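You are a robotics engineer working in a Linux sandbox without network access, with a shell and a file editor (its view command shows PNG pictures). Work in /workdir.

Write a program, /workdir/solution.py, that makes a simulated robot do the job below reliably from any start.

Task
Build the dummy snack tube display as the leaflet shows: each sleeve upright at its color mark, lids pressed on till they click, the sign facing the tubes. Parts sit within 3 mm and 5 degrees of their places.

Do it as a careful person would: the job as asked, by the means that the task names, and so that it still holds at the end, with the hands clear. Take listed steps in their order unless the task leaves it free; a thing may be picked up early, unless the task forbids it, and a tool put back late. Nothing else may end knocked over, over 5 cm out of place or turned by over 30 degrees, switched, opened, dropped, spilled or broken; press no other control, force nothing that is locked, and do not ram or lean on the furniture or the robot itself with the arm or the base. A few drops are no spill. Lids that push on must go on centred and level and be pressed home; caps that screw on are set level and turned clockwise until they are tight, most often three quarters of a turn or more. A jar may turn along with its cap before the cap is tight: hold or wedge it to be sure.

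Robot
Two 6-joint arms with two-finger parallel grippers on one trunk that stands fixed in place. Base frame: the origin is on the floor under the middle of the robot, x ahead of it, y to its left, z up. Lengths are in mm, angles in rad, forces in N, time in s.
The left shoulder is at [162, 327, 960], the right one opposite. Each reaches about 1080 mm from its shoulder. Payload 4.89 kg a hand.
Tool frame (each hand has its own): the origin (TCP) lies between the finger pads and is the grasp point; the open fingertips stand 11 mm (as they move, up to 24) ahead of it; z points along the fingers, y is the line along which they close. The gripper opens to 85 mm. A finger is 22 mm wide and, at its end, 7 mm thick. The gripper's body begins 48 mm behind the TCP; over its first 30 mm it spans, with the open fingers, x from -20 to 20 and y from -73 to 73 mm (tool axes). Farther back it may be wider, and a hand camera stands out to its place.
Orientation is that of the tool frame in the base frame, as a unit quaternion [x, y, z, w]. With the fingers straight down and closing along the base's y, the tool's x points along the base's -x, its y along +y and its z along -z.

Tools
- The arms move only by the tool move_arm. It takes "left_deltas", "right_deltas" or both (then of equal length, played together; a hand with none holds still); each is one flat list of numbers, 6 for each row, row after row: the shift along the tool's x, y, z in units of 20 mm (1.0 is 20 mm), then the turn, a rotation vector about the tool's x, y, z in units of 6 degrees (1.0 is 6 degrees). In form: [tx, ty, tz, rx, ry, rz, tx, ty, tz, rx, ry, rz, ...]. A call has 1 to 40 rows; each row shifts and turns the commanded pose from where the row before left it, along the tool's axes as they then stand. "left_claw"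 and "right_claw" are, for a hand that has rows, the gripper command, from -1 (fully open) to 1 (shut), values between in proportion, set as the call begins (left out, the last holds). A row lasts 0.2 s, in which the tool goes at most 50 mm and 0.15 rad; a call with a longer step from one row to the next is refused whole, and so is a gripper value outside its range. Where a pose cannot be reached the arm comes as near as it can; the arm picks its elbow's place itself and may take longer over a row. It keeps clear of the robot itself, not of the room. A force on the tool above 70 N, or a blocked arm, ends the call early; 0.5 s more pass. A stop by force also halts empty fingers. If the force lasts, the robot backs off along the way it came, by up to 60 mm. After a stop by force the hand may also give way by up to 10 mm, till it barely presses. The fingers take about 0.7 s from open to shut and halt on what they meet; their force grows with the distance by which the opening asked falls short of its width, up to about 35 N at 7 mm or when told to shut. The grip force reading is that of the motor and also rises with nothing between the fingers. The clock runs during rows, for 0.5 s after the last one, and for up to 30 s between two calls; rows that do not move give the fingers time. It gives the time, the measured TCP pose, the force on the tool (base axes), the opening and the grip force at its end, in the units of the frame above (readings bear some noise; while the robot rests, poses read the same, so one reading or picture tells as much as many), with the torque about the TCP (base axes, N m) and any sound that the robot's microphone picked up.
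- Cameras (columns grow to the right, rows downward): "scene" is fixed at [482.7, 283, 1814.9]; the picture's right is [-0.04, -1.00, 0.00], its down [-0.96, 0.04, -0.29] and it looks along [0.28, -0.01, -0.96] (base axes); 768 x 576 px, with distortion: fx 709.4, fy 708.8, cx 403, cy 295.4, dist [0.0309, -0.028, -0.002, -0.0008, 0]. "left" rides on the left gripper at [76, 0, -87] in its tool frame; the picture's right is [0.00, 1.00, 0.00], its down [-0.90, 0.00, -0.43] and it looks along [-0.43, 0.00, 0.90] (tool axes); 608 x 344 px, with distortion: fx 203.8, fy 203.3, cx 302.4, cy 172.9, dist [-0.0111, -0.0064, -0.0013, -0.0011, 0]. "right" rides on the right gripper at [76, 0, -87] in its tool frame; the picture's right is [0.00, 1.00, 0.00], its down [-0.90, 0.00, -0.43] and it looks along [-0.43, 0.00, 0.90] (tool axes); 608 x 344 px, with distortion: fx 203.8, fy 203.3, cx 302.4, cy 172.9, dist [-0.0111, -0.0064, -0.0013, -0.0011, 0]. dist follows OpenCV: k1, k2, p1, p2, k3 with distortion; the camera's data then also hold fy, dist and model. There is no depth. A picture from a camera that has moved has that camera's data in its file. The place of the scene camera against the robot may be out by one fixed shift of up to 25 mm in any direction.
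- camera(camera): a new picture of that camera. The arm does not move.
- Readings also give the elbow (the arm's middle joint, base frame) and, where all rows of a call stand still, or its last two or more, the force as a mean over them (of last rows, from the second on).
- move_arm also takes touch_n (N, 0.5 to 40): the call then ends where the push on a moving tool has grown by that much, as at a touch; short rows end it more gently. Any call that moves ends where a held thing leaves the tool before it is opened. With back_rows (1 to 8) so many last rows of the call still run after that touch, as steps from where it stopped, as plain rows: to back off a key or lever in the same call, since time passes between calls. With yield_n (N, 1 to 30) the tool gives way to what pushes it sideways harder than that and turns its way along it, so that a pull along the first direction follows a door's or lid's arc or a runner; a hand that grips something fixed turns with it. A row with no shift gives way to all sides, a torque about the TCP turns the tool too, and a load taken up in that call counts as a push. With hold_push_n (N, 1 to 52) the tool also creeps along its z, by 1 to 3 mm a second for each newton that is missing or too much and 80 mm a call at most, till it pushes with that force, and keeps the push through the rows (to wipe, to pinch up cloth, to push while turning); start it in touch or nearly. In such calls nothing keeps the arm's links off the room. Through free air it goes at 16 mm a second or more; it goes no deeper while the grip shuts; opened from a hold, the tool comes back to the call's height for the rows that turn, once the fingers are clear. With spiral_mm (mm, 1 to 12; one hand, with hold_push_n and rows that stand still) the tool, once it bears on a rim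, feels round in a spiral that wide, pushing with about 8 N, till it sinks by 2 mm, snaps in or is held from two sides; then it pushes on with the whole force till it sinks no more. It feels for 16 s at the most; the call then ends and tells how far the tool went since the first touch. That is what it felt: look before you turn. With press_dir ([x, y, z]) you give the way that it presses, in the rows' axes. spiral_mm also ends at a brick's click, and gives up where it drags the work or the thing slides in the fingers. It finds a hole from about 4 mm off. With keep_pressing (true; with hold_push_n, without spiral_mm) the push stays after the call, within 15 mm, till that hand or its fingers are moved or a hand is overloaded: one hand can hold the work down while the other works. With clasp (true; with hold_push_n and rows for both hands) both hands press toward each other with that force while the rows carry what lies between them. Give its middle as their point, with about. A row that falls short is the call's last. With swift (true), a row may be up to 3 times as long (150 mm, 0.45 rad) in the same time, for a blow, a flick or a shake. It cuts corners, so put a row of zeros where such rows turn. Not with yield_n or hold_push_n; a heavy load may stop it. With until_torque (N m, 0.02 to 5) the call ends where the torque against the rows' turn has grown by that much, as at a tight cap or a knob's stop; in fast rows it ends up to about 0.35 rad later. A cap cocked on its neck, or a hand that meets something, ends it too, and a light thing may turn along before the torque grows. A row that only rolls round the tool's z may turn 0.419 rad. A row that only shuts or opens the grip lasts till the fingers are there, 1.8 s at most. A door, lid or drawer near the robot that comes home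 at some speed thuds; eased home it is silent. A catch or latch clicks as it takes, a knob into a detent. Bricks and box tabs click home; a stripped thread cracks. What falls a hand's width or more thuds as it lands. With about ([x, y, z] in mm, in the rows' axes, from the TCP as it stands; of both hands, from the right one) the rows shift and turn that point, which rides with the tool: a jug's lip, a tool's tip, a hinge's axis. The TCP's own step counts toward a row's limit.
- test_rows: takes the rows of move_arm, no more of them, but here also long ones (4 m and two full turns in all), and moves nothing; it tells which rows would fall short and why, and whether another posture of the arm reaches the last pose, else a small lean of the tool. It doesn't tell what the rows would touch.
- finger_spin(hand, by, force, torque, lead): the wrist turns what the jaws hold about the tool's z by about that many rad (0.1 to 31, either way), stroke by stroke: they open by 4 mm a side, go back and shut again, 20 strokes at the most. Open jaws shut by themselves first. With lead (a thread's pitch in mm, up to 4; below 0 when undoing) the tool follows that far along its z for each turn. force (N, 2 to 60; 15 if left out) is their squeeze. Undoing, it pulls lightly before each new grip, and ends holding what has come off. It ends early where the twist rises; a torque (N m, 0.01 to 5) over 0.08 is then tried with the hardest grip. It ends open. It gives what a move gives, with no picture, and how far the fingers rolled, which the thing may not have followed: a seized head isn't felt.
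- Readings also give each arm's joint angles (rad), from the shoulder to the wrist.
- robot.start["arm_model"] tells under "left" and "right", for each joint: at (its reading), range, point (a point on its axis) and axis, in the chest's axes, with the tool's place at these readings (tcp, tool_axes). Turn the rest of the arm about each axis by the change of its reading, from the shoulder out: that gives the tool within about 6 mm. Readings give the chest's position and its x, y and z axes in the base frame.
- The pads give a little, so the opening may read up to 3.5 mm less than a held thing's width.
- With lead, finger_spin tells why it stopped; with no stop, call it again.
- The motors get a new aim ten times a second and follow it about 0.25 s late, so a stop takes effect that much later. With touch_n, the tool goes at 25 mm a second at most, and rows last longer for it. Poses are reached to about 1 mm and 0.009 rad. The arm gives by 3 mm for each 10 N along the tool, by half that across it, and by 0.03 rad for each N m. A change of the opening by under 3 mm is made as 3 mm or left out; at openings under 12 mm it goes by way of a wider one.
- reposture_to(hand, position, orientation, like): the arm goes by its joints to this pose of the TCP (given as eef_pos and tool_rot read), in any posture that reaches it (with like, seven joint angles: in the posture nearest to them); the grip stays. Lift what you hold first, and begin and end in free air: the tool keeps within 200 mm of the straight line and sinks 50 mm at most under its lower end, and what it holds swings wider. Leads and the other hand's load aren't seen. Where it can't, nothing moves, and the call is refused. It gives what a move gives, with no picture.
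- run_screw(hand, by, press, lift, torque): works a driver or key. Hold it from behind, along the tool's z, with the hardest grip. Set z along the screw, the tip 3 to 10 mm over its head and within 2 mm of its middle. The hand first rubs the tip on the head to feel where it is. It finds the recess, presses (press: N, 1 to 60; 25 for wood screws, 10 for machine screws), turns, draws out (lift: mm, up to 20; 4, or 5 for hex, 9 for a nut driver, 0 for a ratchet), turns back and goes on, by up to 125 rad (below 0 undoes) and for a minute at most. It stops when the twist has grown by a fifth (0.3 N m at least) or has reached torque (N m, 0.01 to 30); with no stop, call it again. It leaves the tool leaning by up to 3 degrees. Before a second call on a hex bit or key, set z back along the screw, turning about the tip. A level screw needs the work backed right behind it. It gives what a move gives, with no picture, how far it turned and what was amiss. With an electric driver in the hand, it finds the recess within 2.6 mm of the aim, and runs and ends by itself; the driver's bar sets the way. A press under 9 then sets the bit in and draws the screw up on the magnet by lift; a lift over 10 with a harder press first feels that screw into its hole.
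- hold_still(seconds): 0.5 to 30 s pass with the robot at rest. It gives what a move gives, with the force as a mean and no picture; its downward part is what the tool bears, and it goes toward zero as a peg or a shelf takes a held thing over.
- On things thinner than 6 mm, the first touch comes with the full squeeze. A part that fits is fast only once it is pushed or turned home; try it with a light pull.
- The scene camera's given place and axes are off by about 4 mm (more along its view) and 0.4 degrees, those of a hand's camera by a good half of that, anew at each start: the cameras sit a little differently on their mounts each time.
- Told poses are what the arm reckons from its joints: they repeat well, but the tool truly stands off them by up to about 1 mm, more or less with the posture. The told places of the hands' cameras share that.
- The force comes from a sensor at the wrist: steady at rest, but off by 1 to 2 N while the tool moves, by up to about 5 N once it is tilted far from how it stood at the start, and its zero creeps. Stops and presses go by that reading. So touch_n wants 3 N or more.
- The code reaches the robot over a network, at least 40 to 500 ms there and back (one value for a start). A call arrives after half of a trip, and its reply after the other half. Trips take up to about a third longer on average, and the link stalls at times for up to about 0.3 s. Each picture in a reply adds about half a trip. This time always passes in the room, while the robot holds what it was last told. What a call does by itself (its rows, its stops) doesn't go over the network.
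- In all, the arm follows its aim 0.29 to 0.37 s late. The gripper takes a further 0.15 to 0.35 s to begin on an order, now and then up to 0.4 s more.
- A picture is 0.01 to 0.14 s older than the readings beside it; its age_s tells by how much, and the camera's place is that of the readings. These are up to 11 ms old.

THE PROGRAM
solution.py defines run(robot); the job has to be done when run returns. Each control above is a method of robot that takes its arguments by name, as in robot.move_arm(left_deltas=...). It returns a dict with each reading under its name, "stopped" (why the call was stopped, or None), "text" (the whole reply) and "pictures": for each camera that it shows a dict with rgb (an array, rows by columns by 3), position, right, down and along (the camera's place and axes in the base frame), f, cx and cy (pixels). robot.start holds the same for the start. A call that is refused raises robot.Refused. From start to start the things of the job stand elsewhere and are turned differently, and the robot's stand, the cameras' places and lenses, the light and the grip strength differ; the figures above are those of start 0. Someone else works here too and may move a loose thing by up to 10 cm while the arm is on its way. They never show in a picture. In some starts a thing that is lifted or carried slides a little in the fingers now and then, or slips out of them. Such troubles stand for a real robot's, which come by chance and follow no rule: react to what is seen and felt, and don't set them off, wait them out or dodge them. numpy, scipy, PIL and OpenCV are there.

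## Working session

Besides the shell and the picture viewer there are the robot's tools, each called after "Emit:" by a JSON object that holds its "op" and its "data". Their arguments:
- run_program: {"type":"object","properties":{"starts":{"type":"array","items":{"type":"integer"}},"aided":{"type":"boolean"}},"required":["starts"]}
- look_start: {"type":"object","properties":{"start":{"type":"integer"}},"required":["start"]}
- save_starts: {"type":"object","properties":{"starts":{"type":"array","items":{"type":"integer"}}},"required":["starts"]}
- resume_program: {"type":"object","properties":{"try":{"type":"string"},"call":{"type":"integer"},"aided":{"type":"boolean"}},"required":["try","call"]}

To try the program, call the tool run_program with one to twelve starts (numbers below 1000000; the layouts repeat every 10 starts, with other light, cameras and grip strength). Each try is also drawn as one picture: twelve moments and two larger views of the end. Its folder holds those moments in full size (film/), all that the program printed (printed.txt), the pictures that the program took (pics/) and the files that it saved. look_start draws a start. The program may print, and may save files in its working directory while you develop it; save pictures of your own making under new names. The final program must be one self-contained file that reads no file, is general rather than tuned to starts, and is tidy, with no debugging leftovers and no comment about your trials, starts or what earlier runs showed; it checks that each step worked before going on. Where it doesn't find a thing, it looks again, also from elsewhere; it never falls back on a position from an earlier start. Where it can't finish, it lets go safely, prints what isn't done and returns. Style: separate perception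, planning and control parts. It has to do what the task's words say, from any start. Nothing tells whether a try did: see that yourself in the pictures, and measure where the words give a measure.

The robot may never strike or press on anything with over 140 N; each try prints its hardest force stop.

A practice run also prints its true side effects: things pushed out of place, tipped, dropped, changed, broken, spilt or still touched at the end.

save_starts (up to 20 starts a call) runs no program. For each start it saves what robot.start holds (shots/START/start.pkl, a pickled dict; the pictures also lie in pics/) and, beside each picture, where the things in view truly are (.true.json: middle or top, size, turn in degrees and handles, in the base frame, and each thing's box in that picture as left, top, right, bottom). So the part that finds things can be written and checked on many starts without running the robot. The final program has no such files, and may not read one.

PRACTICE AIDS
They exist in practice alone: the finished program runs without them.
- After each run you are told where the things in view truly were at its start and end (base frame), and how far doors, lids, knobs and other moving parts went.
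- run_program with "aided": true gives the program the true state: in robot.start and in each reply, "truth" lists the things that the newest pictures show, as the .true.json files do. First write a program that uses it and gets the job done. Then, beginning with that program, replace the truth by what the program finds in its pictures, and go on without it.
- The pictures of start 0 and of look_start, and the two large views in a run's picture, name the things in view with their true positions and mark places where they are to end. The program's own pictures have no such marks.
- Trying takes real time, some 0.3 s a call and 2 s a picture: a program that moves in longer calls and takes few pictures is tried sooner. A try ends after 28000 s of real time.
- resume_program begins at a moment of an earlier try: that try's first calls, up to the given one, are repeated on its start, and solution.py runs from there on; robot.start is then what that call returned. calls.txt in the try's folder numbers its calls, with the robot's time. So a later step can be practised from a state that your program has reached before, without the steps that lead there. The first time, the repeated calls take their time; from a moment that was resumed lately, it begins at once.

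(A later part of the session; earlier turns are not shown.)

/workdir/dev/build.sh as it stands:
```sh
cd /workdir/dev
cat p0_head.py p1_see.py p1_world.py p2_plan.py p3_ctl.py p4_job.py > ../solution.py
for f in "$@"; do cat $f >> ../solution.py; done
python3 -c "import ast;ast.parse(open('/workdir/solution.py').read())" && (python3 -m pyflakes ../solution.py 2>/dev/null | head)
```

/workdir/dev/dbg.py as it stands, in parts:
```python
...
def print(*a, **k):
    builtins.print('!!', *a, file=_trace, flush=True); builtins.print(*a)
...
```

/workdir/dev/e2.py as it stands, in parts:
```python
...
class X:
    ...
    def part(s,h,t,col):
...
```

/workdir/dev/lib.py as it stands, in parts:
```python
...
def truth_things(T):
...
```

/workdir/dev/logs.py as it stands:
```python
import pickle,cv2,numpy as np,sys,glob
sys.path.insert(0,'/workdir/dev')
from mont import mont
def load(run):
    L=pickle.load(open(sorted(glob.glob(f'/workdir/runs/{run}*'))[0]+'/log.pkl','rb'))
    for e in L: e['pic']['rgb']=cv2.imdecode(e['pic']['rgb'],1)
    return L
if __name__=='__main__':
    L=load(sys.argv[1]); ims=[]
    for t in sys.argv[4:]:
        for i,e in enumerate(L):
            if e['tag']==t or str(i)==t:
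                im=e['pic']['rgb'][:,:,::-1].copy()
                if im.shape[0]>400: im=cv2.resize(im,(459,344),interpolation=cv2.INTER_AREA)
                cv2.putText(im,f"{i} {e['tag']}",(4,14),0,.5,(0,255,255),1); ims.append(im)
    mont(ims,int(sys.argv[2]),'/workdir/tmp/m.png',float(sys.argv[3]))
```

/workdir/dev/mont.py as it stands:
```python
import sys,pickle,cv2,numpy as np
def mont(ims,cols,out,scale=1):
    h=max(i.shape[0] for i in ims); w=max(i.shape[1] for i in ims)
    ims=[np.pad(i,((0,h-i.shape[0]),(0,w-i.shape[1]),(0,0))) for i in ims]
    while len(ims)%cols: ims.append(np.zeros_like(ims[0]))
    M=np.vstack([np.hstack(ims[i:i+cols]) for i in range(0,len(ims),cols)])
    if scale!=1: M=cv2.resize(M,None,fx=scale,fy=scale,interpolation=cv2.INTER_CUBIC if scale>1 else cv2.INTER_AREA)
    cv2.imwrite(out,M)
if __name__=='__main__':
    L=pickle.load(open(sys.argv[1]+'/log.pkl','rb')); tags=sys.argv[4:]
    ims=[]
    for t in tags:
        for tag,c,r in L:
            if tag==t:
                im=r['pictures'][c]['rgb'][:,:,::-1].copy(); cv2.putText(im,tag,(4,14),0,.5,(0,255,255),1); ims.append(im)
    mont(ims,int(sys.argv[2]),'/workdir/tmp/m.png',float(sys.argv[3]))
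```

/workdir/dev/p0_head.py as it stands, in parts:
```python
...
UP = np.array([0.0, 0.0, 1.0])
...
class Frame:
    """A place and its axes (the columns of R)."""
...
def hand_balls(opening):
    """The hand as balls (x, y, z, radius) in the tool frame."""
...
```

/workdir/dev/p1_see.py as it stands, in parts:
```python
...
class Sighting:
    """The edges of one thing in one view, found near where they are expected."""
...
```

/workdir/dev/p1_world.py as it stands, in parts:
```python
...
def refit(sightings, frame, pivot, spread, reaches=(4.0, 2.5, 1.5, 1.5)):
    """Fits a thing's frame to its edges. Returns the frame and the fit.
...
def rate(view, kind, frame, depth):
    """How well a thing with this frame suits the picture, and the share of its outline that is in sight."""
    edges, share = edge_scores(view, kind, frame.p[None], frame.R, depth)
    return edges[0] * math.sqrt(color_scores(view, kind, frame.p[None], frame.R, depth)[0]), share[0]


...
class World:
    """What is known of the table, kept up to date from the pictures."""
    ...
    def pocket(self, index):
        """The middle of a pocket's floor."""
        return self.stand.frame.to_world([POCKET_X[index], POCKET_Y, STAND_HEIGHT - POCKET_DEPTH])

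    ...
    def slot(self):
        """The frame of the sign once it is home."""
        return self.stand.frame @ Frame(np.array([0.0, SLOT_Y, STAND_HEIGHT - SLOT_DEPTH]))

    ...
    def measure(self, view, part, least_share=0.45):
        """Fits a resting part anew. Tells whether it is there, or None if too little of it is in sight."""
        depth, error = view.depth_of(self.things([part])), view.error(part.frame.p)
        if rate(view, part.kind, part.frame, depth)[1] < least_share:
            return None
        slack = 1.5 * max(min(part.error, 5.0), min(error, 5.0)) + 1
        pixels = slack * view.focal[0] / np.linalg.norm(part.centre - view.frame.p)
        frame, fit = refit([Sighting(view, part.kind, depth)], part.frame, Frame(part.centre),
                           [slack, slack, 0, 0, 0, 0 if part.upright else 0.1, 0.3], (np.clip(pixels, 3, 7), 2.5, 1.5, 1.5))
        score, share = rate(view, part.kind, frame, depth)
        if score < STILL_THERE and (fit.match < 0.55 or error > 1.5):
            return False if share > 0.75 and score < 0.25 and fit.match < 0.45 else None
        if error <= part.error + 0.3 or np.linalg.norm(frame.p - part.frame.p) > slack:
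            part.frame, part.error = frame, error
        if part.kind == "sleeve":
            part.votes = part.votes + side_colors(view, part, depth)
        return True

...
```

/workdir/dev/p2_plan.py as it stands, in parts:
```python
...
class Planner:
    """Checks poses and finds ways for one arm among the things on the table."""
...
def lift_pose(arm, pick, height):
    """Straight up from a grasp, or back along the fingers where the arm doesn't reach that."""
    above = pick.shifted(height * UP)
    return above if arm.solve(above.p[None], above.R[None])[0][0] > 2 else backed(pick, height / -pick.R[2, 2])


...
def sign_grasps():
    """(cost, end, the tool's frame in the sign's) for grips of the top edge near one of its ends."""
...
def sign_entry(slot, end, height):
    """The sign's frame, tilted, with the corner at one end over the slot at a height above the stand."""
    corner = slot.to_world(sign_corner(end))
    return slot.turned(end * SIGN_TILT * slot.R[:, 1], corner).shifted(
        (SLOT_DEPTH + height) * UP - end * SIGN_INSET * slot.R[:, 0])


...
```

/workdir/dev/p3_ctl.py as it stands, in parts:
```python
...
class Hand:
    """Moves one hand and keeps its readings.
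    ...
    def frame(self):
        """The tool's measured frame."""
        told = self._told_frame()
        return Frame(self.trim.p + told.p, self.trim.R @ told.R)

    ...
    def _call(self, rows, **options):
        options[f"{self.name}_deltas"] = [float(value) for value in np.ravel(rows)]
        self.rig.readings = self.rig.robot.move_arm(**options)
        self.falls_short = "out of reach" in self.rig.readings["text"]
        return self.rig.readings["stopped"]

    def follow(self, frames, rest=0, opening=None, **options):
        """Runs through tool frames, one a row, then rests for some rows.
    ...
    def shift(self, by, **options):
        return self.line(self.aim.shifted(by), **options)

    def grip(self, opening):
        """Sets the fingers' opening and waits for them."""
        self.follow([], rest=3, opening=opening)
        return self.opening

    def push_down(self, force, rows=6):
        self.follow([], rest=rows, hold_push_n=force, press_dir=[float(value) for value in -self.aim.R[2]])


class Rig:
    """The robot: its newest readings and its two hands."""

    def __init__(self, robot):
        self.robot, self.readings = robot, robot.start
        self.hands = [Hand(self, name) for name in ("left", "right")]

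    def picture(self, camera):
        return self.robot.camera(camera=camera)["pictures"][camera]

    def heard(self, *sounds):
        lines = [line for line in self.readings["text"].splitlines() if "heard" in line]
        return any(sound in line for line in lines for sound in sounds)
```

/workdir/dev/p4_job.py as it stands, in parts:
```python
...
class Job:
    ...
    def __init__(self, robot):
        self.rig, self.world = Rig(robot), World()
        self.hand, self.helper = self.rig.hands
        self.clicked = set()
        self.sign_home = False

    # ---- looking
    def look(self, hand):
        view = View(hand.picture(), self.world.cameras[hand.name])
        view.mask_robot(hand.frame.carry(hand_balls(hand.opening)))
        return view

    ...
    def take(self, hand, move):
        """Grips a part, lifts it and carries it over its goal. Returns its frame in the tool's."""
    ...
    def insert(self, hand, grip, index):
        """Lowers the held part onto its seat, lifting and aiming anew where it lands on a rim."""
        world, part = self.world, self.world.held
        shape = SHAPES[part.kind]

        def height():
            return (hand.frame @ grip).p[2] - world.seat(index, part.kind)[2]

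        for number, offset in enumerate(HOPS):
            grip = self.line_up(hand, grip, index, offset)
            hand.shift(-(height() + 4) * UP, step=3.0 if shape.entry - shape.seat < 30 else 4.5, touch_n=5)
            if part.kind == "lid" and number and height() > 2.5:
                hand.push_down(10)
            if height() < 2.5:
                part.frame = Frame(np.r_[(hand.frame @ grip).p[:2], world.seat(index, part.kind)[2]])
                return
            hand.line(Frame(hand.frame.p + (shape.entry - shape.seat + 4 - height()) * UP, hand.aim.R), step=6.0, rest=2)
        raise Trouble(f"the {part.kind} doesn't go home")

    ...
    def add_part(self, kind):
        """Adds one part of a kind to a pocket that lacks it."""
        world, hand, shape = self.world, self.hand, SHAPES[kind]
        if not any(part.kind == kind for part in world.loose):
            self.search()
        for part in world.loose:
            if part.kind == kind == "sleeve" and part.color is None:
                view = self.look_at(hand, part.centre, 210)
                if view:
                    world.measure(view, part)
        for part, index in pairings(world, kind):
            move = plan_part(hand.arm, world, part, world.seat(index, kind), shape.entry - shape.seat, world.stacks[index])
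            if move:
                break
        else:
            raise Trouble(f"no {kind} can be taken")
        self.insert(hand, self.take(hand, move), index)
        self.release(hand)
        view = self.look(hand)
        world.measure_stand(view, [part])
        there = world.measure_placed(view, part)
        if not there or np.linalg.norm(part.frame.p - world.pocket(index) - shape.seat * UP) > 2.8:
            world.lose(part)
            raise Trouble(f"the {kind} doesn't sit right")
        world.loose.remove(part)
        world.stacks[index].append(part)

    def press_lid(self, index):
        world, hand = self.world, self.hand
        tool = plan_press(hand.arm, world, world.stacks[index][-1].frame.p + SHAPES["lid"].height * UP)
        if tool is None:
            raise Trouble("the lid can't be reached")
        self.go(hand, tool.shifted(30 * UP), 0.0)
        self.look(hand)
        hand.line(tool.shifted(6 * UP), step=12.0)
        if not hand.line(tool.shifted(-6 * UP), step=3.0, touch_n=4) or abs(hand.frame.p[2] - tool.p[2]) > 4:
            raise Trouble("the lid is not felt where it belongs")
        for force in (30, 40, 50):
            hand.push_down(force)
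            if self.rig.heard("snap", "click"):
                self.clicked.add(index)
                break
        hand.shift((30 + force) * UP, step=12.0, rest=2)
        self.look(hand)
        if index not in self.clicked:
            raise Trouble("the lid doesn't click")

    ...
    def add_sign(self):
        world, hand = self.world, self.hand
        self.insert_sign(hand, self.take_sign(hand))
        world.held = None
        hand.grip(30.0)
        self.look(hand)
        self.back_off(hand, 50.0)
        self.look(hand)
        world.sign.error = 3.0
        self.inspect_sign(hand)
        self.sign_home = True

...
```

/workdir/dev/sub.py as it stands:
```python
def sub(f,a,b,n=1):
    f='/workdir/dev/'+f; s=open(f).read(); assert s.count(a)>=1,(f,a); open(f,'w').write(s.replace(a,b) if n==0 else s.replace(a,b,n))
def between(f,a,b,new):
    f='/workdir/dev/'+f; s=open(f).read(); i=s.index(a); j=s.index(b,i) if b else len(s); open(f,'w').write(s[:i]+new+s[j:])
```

Emit:
{"op": "resume_program", "data": {"try": "013_start20", "call": 306, "aided": true}}

```text
start 20: the program ran to its end; ended at 774 s after 68 calls; force stops 0; side effects: none; picture: runs/014_start20/film.png
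truly, at the start (base frame, mm): display stand middle [809.0, 293.0, 751.0], turned -88.0 degrees; ballast weight middle [704.0, 99.0, 754.0], turned -179.0 degrees; wooden core middle [752.0, 489.0, 781.0], turned -59.0 degrees; green sleeve middle [754.0, 579.0, 783.0], turned 65.0 degrees; ballast weight middle [944.0, 350.0, 754.0], turned -56.0 degrees; wooden core middle [664.0, 391.0, 781.0], turned 46.0 degrees; pink sleeve middle [843.0, 582.0, 783.0], turned 11.0 degrees; ballast weight middle [680.0, 253.0, 754.0], turned 141.0 degrees; wooden core middle [870.0, 480.0, 781.0], turned 95.0 degrees; blue sleeve middle [668.0, 620.0, 783.0], turned -111.0 degrees; display sign middle [830.0, -108.0, 835.0], turned -162.0 degrees; tube lid middle [673.0, -7.0, 747.0], turned 149.0 degrees; tube lid middle [857.0, 92.0, 747.0], turned 74.0 degrees; tube lid middle [975.0, 64.0, 747.0], turned 166.0 degrees; sign rest middle [829.0, -105.0, 750.0], turned -72.0 degrees
truly, at the end (base frame, mm): display stand middle [809.0, 293.0, 751.0], turned -88.0 degrees; ballast weight middle [798.0, 206.0, 772.0], turned -179.0 degrees; green sleeve middle [792.0, 379.0, 810.0], turned 36.0 degrees; ballast weight middle [792.0, 379.0, 772.0], turned -56.0 degrees; pink sleeve middle [796.0, 292.0, 810.0], turned 70.0 degrees; ballast weight middle [796.0, 292.0, 772.0], turned 141.0 degrees; blue sleeve middle [798.0, 205.0, 810.0], turned -111.0 degrees; display sign middle [853.0, 295.0, 836.0], turned -88.0 degrees; tube lid middle [792.0, 379.0, 848.0], turned 147.0 degrees; tube lid middle [796.0, 292.0, 848.0], turned 74.0 degrees; tube lid middle [798.0, 205.0, 848.0], turned 117.0 degrees; leaflet middle [1111.0, 369.0, 873.0], turned -87.0 degrees; sign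 rest middle [830.0, -105.0, 750.0], turned -72.0 degrees
5.0, 836.0] 1
shut [856.4 222.4 918. ] [-0.6  0.7  0.7] [ -9. -18.  -2.] 2.9 [854.0, 295.0, 836.0] 0
shift 0 [856.4 222.4 918. ] [-0.5  0.5  0.7] [ -7. -17.  -2.] 2.9 [854.0, 295.0, 836.0] 0
open14 [856.4 222.4 918. ] [-1.   0.3  0.5] [ -5. -16.  -3.] 14.1 [855.0, 295.0, 836.0] 0
wait [856.4 222.4 918. ] [-1.1  0.4  0.4] [ -6. -17.  -3.] 14.1 [855.0, 295.0, 836.0] 0
shut [856.4 222.4 918. ] [-0.9  0.2  0.6] [ -4. -18.  -3.] 2.9 [854.0, 295.0, 836.0] 0
shift 1 [857.2 223.2 918. ] [-1.2 -0.1  0.8] [ -6. -14.  -1.] 2.9 [855.0, 296.0, 836.0] 0
open14 [857.2 223.2 918. ] [-1.4  0.   0.7] [ -3. -20.  -3.] 14.1 [852.0, 295.0, 836.0] 2
wait [857.2 223.2 918. ] [-1.3  0.1  0.7] [ -3. -19.  -3.] 14.1 [852.0, 295.0, 836.0] 2
shut [857.2 223.2 918. ] [-1.3  0.   0.6] [ -2. -20.  -3.] 2.9 [855.0, 296.0, 836.0] 0
shift 1 [858.4 222.9 918.2] [-1.9  0.5  0.6] [-4. -7. -2.] 2.9 [856.0, 295.0, 836.0] 0
open14 [858.4 222.9 918.2] [-1.4  0.2  0.3] [ -6. -20.  -4.] 14.1 [856.0, 295.0, 836.0] 1
wait [858.4 222.9 918.2] [-1.3  0.4  0.4] [ -8. -19.  -3.] 14.1 [856.0, 295.0, 836.0] 1
shut [858.4 222.9 918.1] [-1.5 -0.1  0.6] [ -2. -16.  -2.] 2.9 [856.0, 295.0, 836.0] 0
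shift -1 [857.4 222.3 918. ] [-1.2  0.1  0.5] [ -3. -18.  -4.] 2.9 [855.0, 295.0, 836.0] 0
open14 [857.4 222.3 918. ] [-1.3  0.2  0.4] [ -5. -17.  -3.] 14.1 [852.0, 295.0, 836.0] 2
wait [857.4 222.3 918. ] [-1.2 -0.1  0.2] [  0. -17.  -4.] 14.1 [852.0, 295.0, 836.0] 2
shut [857.4 222.3 918. ] [-1.2  0.1  0.4] [ -2. -21.  -4.] 2.9 [855.0, 295.0, 836.0] 0
shift -1 [857.2 223.2 917.8] [-0.8  0.   0.6] [ -4. -16.  -5.] 2.9 [854.0, 296.0, 836.0] 0
open14 [856.2 222.5 917.9] [-1.2  0.1  0.7] [ -5. -17.  -4.] 14.1 [853.0, 295.0, 836.0] 1
wait [856.1 222.5 917.9] [-0.8  0.2  0.7] [ -5. -12.  -3.] 14.1 [853.0, 295.0, 836.0] 1
shut [856.3 222.5 917.9] [-0.3 -0.3  0.8] [  2. -21.  -3.] 2.9 [854.0, 295.0, 836.0] 0
shift -1 [855.3 222.5 917.9] [ 0.3 -0.2  0.7] [ -4. -36.  -1.] 2.9 [854.0, 295.0, 836.0] 1
open14 [855.4 222.6 917.9] [-1.1  0.4  0.4] [ -8. -16.  -2.] 14.1 [854.0, 295.0, 836.0] 1
wait [855.4 222.6 918. ] [-1.1  0.2  0.4] [ -5. -17.  -2.] 14.1 [854.0, 295.0, 836.0] 1
shut [855.7 222.6 917.9] [-0.1  0.3  0.5] [ -5. -36.  -3.] 2.9 [854.0, 295.0, 836.0] 1
shift -1 [854.8 222.6 917.9] [ 0.6 -0.1  0.3] [ -7. -41.  -2.] 2.9 [853.0, 295.0, 836.0] 1
open14 [854.9 222.6 917.9] [-1.1  0.3  0.3] [ -5. -17.  -3.] 14.1 [853.0, 295.0, 836.0] 1
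wait [854.9 222.6 918. ] [-1.4  0.5  0.7] [ -9. -21.  -4.] 14.1 [853.0, 295.0, 836.0] 1
```

```bash
cd /workdir; head -8 runs/014_start20/printed.txt
```

```text
start [856.9 223.2 917.9] [-0.5  0.4  3.5] [-12. -21.  -1.] 2.9 [855.0, 295.0, 836.0] 0
up [856.4 222.6 918. ] [0.3 0.9 0.9] [ -3. -24.   0.] 2.9 [854.0, 295.0, 837.0] 0
open6 [856.3 222.4 918.1] [-0.9  0.6  1. ] [-10. -13.  -2.] 6.1 [853.0, 295.0, 836.0] 1
wait [856.3 222.4 918. ] [-1.4  0.4  0.7] [ -6. -21.  -4.] 6.1 [853.0, 295.0, 836.0] 1
open14 [856.3 222.4 918. ] [-1.1  0.5  0.6] [ -8. -17.  -4.] 14.1 [853.0, 295.0, 836.0] 1
wait [856.3 222.4 918. ] [-1.1  0.3  0.6] [ -6. -17.  -3.] 14.1 [853.0, 295.0, 836.0] 1
shut [856.4 222.4 918. ] [-0.6  0.7  0.7] [ -9. -18.  -2.] 2.9 [854.0, 295.0, 836.0] 0
shift 0 [856.4 222.4 918. ] [-0.5  0.5  0.7] [ -7. -17.  -2.] 2.9 [854.0, 295.0, 836.0] 0
```

```bash
cd /workdir; grep -n -E "^[0-9]+ (397.2|398.8|401.1) " runs/013_start21/calls.txt; cat > solution.py <<'E'
import numpy as np
from scipy.spatial.transform import Rotation
np.set_printoptions(precision=1,suppress=True)
def run(robot):
    S={'r':None}
    def show(tag,r):
        p=robot.camera(camera='left')
        t=[t['centre'] for t in p['truth'] if abs(t['centre'][0]-775)<6 and abs(t['centre'][1]-333)<6]
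        print(tag,r['time_s'],np.array(r['left_eef_pos']),np.degrees(Rotation.from_quat(r['left_tool_rot']).as_matrix()[:2,2]),np.array(r['left_contact_force']),[l for l in r['text'].split('\n') if 'heard' in l],r['stopped'],t[-1])
        S['r']=r
    show('start',robot.hold_still(seconds=.5))
    for f in (30,50):
        try:
            show('yield %d'%f,robot.move_arm(left_deltas=[0.]*36,hold_push_n=f,yield_n=1.5))
        except robot.Refused as e: print(e)
    show('up',robot.move_arm(left_deltas=[0,0,-.5,0,0,0]*4+[0.]*12))
E
```

```text
197:197 397.2 s move_arm
198:198 398.8 s move_arm
199:199 401.1 s move_arm
```

Emit:
{"op": "resume_program", "data": {"try": "013_start21", "call": 198, "aided": true}}

```text
start 21: the program ran to its end; ended at 409 s after 8 calls; force stops 0; side effects: none; picture: runs/015_start21/film.png
truly, at the start (base frame, mm): display stand middle [766.0, 323.0, 751.0], turned 139.0 degrees; ballast weight middle [652.0, 117.0, 754.0], turned -93.0 degrees; wooden core middle [744.0, 671.0, 781.0], turned 74.0 degrees; green sleeve middle [775.0, 570.0, 783.0], turned 13.0 degrees; ballast weight middle [967.0, 257.0, 754.0], turned 4.0 degrees; wooden core middle [856.0, 672.0, 781.0], turned 107.0 degrees; pink sleeve middle [954.0, 567.0, 783.0], turned 56.0 degrees; ballast weight middle [981.0, 132.0, 754.0], turned 146.0 degrees; wooden core middle [981.0, 396.0, 781.0], turned 44.0 degrees; blue sleeve middle [690.0, 515.0, 783.0], turned 151.0 degrees; display sign middle [877.0, -129.0, 835.0], turned -172.0 degrees; tube lid middle [745.0, -54.0, 747.0], turned 19.0 degrees; tube lid middle [800.0, 105.0, 747.0], turned -21.0 degrees; tube lid middle [882.0, 6.0, 747.0], turned -92.0 degrees;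 mold panel middle [818.0, -443.0, 773.0], turned 0.0 degrees; mold panel middle [818.0, -479.0, 773.0], turned 0.0 degrees
truly, at the end (base frame, mm): display stand middle [766.0, 323.0, 751.0], turned 139.0 degrees; ballast weight middle [840.0, 277.0, 772.0], turned -93.0 degrees; wooden core middle [709.0, 392.0, 808.0], turned 75.0 degrees; green sleeve middle [840.0, 277.0, 810.0], turned 13.0 degrees; ballast weight middle [775.0, 334.0, 772.0], turned 4.0 degrees; wooden core middle [840.0, 276.0, 808.0], turned 127.0 degrees; pink sleeve middle [775.0, 334.0, 810.0], turned 56.0 degrees; ballast weight middle [709.0, 392.0, 772.0], turned 146.0 degrees; blue sleeve middle [709.0, 392.0, 810.0], turned -149.0 degrees; display sign middle [877.0, -129.0, 835.0], turned -172.0 degrees; tube lid middle [745.0, -54.0, 747.0], turned 19.0 degrees; tube lid middle [775.0, 334.0, 848.0], turned -21.0 degrees; tube lid middle [882.0, 6.0, 747.0], turned -92.0 degrees; leaflet middle [1140.0, 374.0, 873.0], turned -92.0 degrees
start 400.2 [775.5 333.1 880.2] [ 0.1 -0.2] [0.3 0.3 0.8] [] None [775.0, 334.0, 849.0]
yield 30 403.0 [775.7 333.3 878.1] [0.2 0.1] [-2.8  1.1 29.8] ['heard: snap'] None [776.0, 334.0, 848.0]
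yield 50 405.6 [775.8 333.4 877.8] [-0.   0.3] [ 0.3 -1.3 50.3] [] None [776.0, 334.0, 848.0]
up 408.2 [773.1 333.2 892.5] [-1.   0.1] [-0.5  0.7 -0.1] [] None [775.0, 334.0, 848.0]
```

```bash
cd /workdir; grep -n -E "^[0-9]+ (429.9|430.[0-9]|433.1|435.1|437.3) " runs/013_start21/calls.txt; cat > solution.py <<'E'
import numpy as np
from scipy.spatial.transform import Rotation
np.set_printoptions(precision=1,suppress=True)
def run(robot):
    S={'r':None}
    def show(tag,r):
        p=robot.camera(camera='left')
        t=[(t['name'][:4],t['centre'],t['foot_top_z'],t['tilt']) for t in p['truth'] if abs(t['centre'][0]-840)<6 and abs(t['centre'][1]-277)<6 and t['name'][:4] in('tube','gree')]
        print(tag,r['time_s'],np.array(r['left_eef_pos']),np.array(r['left_contact_force']),r['left_width'],[l for l in r['text'].split('\n') if 'heard' in l],r['stopped'],t)
        S['r']=r
    def mv(tag,d=(0,0,0),op=None,n=3,**o):
        R=Rotation.from_quat(S['r']['left_tool_rot']).as_matrix()
        k=dict(left_deltas=list(map(float,np.r_[np.tile(np.r_[R.T@np.array(d,float)/20/4,0,0,0],4),np.zeros(6*n)])))
        if op is not None: k['left_claw']=float(np.clip(1-op/42.5,-1,1))
        show(tag,robot.move_arm(**k,**o))
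    show('start',robot.hold_still(seconds=.5))
    show('wait',robot.hold_still(seconds=1))
    mv('open',op=71)
    mv('shut',op=52)
    mv('up',(0,0,8))
    mv('down',(0,0,-8))
    mv('open',op=71)
E
```

```text
211:211 429.9 s move_arm
212:212 430.3 s camera
213:213 433.1 s move_arm
214:214 435.1 s move_arm
215:215 437.3 s move_arm
```

Emit:
{"op": "resume_program", "data": {"try": "013_start21", "call": 213, "aided": true}}

```text
start 21: the program ran to its end; ended at 453 s after 14 calls; force stops 0; side effects: none; picture: runs/016_start21/film.png
truly, at the start (base frame, mm): display stand middle [766.0, 323.0, 751.0], turned 139.0 degrees; ballast weight middle [652.0, 117.0, 754.0], turned -93.0 degrees; wooden core middle [744.0, 671.0, 781.0], turned 74.0 degrees; green sleeve middle [775.0, 570.0, 783.0], turned 13.0 degrees; ballast weight middle [967.0, 257.0, 754.0], turned 4.0 degrees; wooden core middle [856.0, 672.0, 781.0], turned 107.0 degrees; pink sleeve middle [954.0, 567.0, 783.0], turned 56.0 degrees; ballast weight middle [981.0, 132.0, 754.0], turned 146.0 degrees; wooden core middle [981.0, 396.0, 781.0], turned 44.0 degrees; blue sleeve middle [690.0, 515.0, 783.0], turned 151.0 degrees; display sign middle [877.0, -129.0, 835.0], turned -172.0 degrees; tube lid middle [745.0, -54.0, 747.0], turned 19.0 degrees; tube lid middle [800.0, 105.0, 747.0], turned -21.0 degrees; tube lid middle [882.0, 6.0, 747.0], turned -92.0 degrees; mold panel middle [818.0, -443.0, 773.0], turned 0.0 degrees; mold panel middle [818.0, -479.0, 773.0], turned 0.0 degrees
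truly, at the end (base frame, mm): display stand middle [766.0, 323.0, 751.0], turned 139.0 degrees; ballast weight middle [840.0, 277.0, 772.0], turned -93.0 degrees; wooden core middle [709.0, 392.0, 808.0], turned 75.0 degrees; green sleeve middle [840.0, 277.0, 810.0], turned 13.0 degrees; ballast weight middle [776.0, 334.0, 772.0], turned 4.0 degrees; pink sleeve middle [776.0, 334.0, 810.0], turned 56.0 degrees; ballast weight middle [709.0, 392.0, 772.0], turned 146.0 degrees; blue sleeve middle [709.0, 392.0, 810.0], turned -149.0 degrees; display sign middle [877.0, -129.0, 835.0], turned -172.0 degrees; tube lid middle [745.0, -54.0, 747.0], turned 19.0 degrees; tube lid middle [776.0, 334.0, 848.0], turned -21.0 degrees; tube lid middle [840.0, 277.0, 849.0], turned -92.0 degrees; leaflet middle [1140.0, 374.0, 873.0], turned -92.0 degrees; sign rest middle [876.0, -126.0, 750.0], turned -82.0 degrees
start 434.4 [837.8 278.6 864.5] [0.2 0.4 0.7] 58.9 [] None [('gree', [840.0, 277.0, 810.0], [767.0, 853.0], 0), ('tube', [840.0, 277.0, 849.0], [842.0, 857.0], 0)]
wait 436.7 [837.8 278.6 864.5] [0.4 0.3 0.8] 58.9 [] None [('gree', [840.0, 277.0, 810.0], [767.0, 853.0], 0), ('tube', [840.0, 277.0, 849.0], [842.0, 857.0], 0)]
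open 440.0 [837.8 278.6 864.5] [0.3 0.4 0.5] 71.3 ['heard: snap'] None [('gree', [840.0, 277.0, 810.0], [767.0, 853.0], 0), ('tube', [840.0, 277.0, 849.0], [842.0, 857.0], 0)]
shut 443.2 [837.8 278.6 864.6] [0.6 0.4 0.5] 58.9 [] None [('gree', [840.0, 277.0, 810.0], [767.0, 853.0], 0), ('tube', [840.0, 277.0, 849.0], [842.0, 857.0], 0)]
up 446.1 [837.7 278.7 872.6] [ 0.   0.4 -0.8] 58.9 [] None [('gree', [840.0, 277.0, 818.0], [775.0, 861.0], 0), ('tube', [840.0, 277.0, 857.0], [850.0, 865.0], 0)]
down 448.9 [837.8 279.  864.3] [0.2 0.1 1.2] 58.9 [] None [('gree', [840.0, 277.0, 810.0], [767.0, 853.0], 0), ('tube', [840.0, 277.0, 849.0], [842.0, 857.0], 0)]
open 452.1 [837.8 279.  864.3] [0.1 0.3 1. ] 71.3 [] None [('gree', [840.0, 277.0, 810.0], [767.0, 853.0], 0), ('tube', [840.0, 277.0, 849.0], [842.0, 857.0], 0)]
```

```bash
cd /workdir/dev
cat t_plan.py; cat > /tmp/a.py <<'E'
exec(open('/workdir/dev/lib.py').read())
for s in range(10):
    st=pickle.load(open(f'/workdir/shots/{s}/start.pkl','rb'))
    T=json.load(open(glob.glob(f'/workdir/shots/{s}/**/*scene.true.json',recursive=True)[0]))
    T=T if isinstance(T,list) else T.get('things',T)
    w=World(); th=truth_things(T)
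    w.stand=[t for t in th if t.kind=='stand'][0]; w.sign=[t for t in th if t.kind=='sign'][0]
    out=[]
    for n in('left','right'):
        arm=Arm(n,st); pl=Planner(arm,[],740)
        G=sign_grasps(); slot=w.slot()
        a=pl.rate([[w.sign.frame@g, lift_pose(arm,w.sign.frame@g,SIGN_LIFT)] for _,_,g in G],hand_balls(40))[0]
        b=pl.rate([[slot@g,sign_entry(slot,e,HOVER)@g] for _,e,g in G],hand_balls(40))[0]
        out.append(f"{n} pick {a.max():.0f} place {b.max():.0f} both {np.minimum(a,b).max():.0f}")
    print(s,np.array(st['chest position']).round(),out)
E
python3 /tmp/a.py
```

```text
exec(open('/workdir/dev/lib.py').read())
import time
def true_world(s):
    st=pickle.load(open(f'/workdir/shots/{s}/start.pkl','rb')); w=World(); T={}
    for q in (s,s+10):
        for t in truth_things(json.load(open(f'/workdir/shots/{q}/pics/000_scene.true.json'))['things']): T[(t.kind,*np.round(t.frame.p[:2]/25))]=t if not any(u.kind==t.kind and np.linalg.norm(u.frame.p-t.frame.p)<20 for u in T.values() if u) else T.get((t.kind,*np.round(t.frame.p[:2]/25)))
    for t in T.values():
        if t is None: continue
        if t.kind=='stand': w.stand=t
        elif t.kind=='sign': w.sign=t; w.rest=Thing('rest',t.frame.shifted(-5*UP))
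        elif t.kind in SHAPES: w.loose.append(t)
    try: lf=pickle.load(open(f'/workdir/tmp/leaf{s}.pkl','rb'))
    except Exception:
        v=View(st['pictures']['scene'],Calibration(5.)); f=w._find_one(v,'leaflet',w.ground(12.,within=600.),LEAFLET_LEAN).frame; lf=(f.p,f.R); pickle.dump(lf,open(f'/workdir/tmp/leaf{s}.pkl','wb'))
    w.leaflet=Thing('leaflet',Frame(*lf)); w.trodden=[t.frame.p for t in w.things()]
    arms=sorted([Arm(n,st) for n in('left','right')],key=lambda a:np.linalg.norm(a.mount-w.stand.frame.p))
    return w,arms
if __name__=='__main__':
  for s in map(int,sys.argv[1:]):
    w,arms=true_world(s); line=f'{s} {arms[0].name}: '; t0=time.time(); worst=0
    for kind in SHAPES:
        line+=f' | {kind[0]} '
        for part in sorted([p for p in w.loose if p.kind==kind],key=lambda p:np.linalg.norm(p.frame.p-w.stand.frame.p)):
            free=[i for i in range(3) if len(w.stacks[i])==list(SHAPES).index(kind)]
            i=COLORS.index(part.color) if kind=='sleeve' else min(free,key=lambda i:np.linalg.norm(w.pocket(i)-part.frame.p))
            sh=SHAPES[kind]; t1=time.time(); m=plan_part(arms[0],w,part,w.seat(i,kind),sh.entry-sh.seat,w.stacks[i]); worst=max(worst,time.time()-t1)
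            line+=f'{np.degrees(tool_pose(m.pick)[4]):.0f}/{m.cost:.0f} ' if m else f'NONE({np.linalg.norm((part.frame.p-arms[0].mount)[:2]):.0f}) '
            part.frame=Frame(w.seat(i,kind)); w.loose.remove(part); w.stacks[i].append(part)
    m=plan_sign(arms[0],w)
    print(line,'| sign',m and (np.degrees(tool_pose(m.pick)[4]).round(),w.sign.frame.to_local(m.pick.p)[0].round(),round(m.cost)),f'{time.time()-t0:.0f}s worst {worst:.1f}')
0 [  0.  -0. 960.] ['left pick 101 place 105 both 46', 'right pick 284 place -2 both -2']
1 [ -0.   0. 960.] ['left pick 104 place 284 both 84', 'right pick 290 place -73 both -73']
2 [ -0.  -0. 960.] ['left pick 71 place 90 both 50', 'right pick 283 place -6 both -6']
3 [ -0.   0. 960.] ['left pick 50 place 67 both 42', 'right pick 284 place -103 both -103']
4 [ -0.   0. 960.] ['left pick 1 place 139 both -45', 'right pick 250 place -135 both -135']
5 [  0.  -0. 960.] ['left pick 105 place 275 both 105', 'right pick 284 place -76 both -76']
6 [  0.   0. 960.] ['left pick 265 place 94 both 84', 'right pick 247 place 17 both 17']
7 [  0.   0. 960.] ['left pick -55 place -141 both -307', 'right pick 254 place 66 both 60']
8 [  0.  -0. 960.] ['left pick -20 place -222 both -236', 'right pick 197 place 245 both 170']
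9 [ -0.   0. 960.] ['left pick 166 place 282 both 56', 'right pick 287 place 34 both -62']
```

```bash
cd /workdir/dev; python3 logs.py 013_start20 2 1.0 118 119 121 125
```

```text
(no output)
```

View /workdir/tmp/m.png

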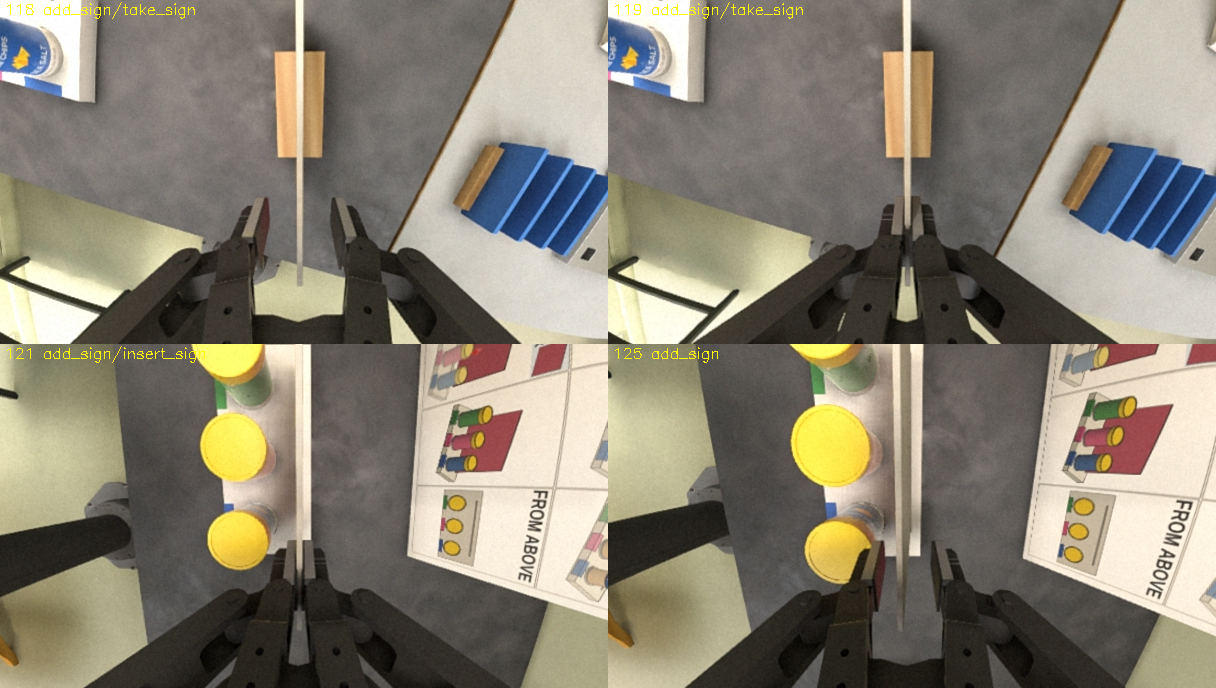

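```bash
cd /workdir/dev; cat > /tmp/e.py <<'E'
import sys; sys.path.insert(0,'/workdir/dev')
from sub import *
sub('p3_ctl.py','''        self.rig.readings = self.rig.robot.move_arm(**options)
''','''        self.rig.move(**options)
''')
between('p3_ctl.py','    def push_down','class Rig','''    def press_down(self, force):
        """Presses straight down and eases off again, giving way sideways so that nothing is dragged."""
        for push in (force, 1.5):
            self.follow([], rest=6, hold_push_n=push, yield_n=1.5, press_dir=[float(value) for value in -self.aim.R[2]])
        self.aim = self.frame


''')
between('p3_ctl.py','class Rig',None,'''class Rig:
    """The robot: its newest readings, what it has heard and its two hands."""

    def __init__(self, robot):
        self.robot, self.readings = robot, robot.start
        self.hands = [Hand(self, name) for name in ("left", "right")]
        self.snaps = 0

    def move(self, **options):
        self.readings = self.robot.move_arm(**options)
        self.snaps += any("heard" in line and ("snap" in line or "click" in line)
                          for line in self.readings["text"].splitlines())

    def picture(self, camera):
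        return self.robot.camera(camera=camera)["pictures"][camera]
''')
sub('p4_job.py','''            if part.kind == "lid" and number and height() > 2.5:
                hand.push_down(10)
''','''            engaged = height() < shape.entry - shape.seat - 1.5
            if height() > 2.5 and (part.kind == "lid" and number or part.kind == "sleeve" and engaged):
                hand.shift(-(height() + 6) * UP, step=3.0, touch_n=13)
''')
sub('p4_job.py','''        self.insert(hand, self.take(hand, move), index)
''','''        grip = self.take(hand, move)
        self.snaps_before = self.rig.snaps
        self.insert(hand, grip, index)
''')
sub('p4_job.py','''        if not there or np.linalg.norm(part.frame.p - world.pocket(index) - shape.seat * UP) > 2.8:''',
'''        if not there or np.linalg.norm(part.frame.p - world.pocket(index) - shape.seat * UP) > 4.0:''')
sub('p4_job.py','''        for force in (30, 40, 50):
            hand.push_down(force)
            if self.rig.heard("snap", "click"):
                self.clicked.add(index)
                break
        hand.shift((30 + force) * UP, step=12.0, rest=2)
''','''        for force in (30, 40, 50):
            hand.press_down(force)
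            if self.rig.snaps > self.snaps_before:
                self.clicked.add(index)
                break
        hand.shift(35 * UP, step=12.0, rest=2)
''')
sub('p4_job.py','''        self.sign_home = False
''','''        self.snaps_before = 0       # as the newest part came over its seat
        self.sign_home = False
''')
sub('p4_job.py','''        hand.grip(30.0)
        self.look(hand)
''','''        hand.grip(6.0)
        hand.grip(24.0)
        self.look(hand)
''')
sub('p1_world.py','''        frame, fit = refit([Sighting(view, part.kind, depth)], part.frame, Frame(part.centre),
                           [1.5, 1.5, 1.5, 0, 0, 0, 0.3], (3.5, 2.0, 1.5, 1.5))
        part.frame = frame
''','''        slack = 0.4 if part.kind == "weight" else 1.5
        frame, fit = refit([Sighting(view, part.kind, depth)], part.frame, Frame(part.centre),
                           [slack, slack, slack / 2, 0, 0, 0, 0.3], (3.5, 2.0, 1.5, 1.5))
        part.frame = frame
''')
E
python3 /tmp/e.py; sh build.sh dbg.py
```

```text
(no output)
```

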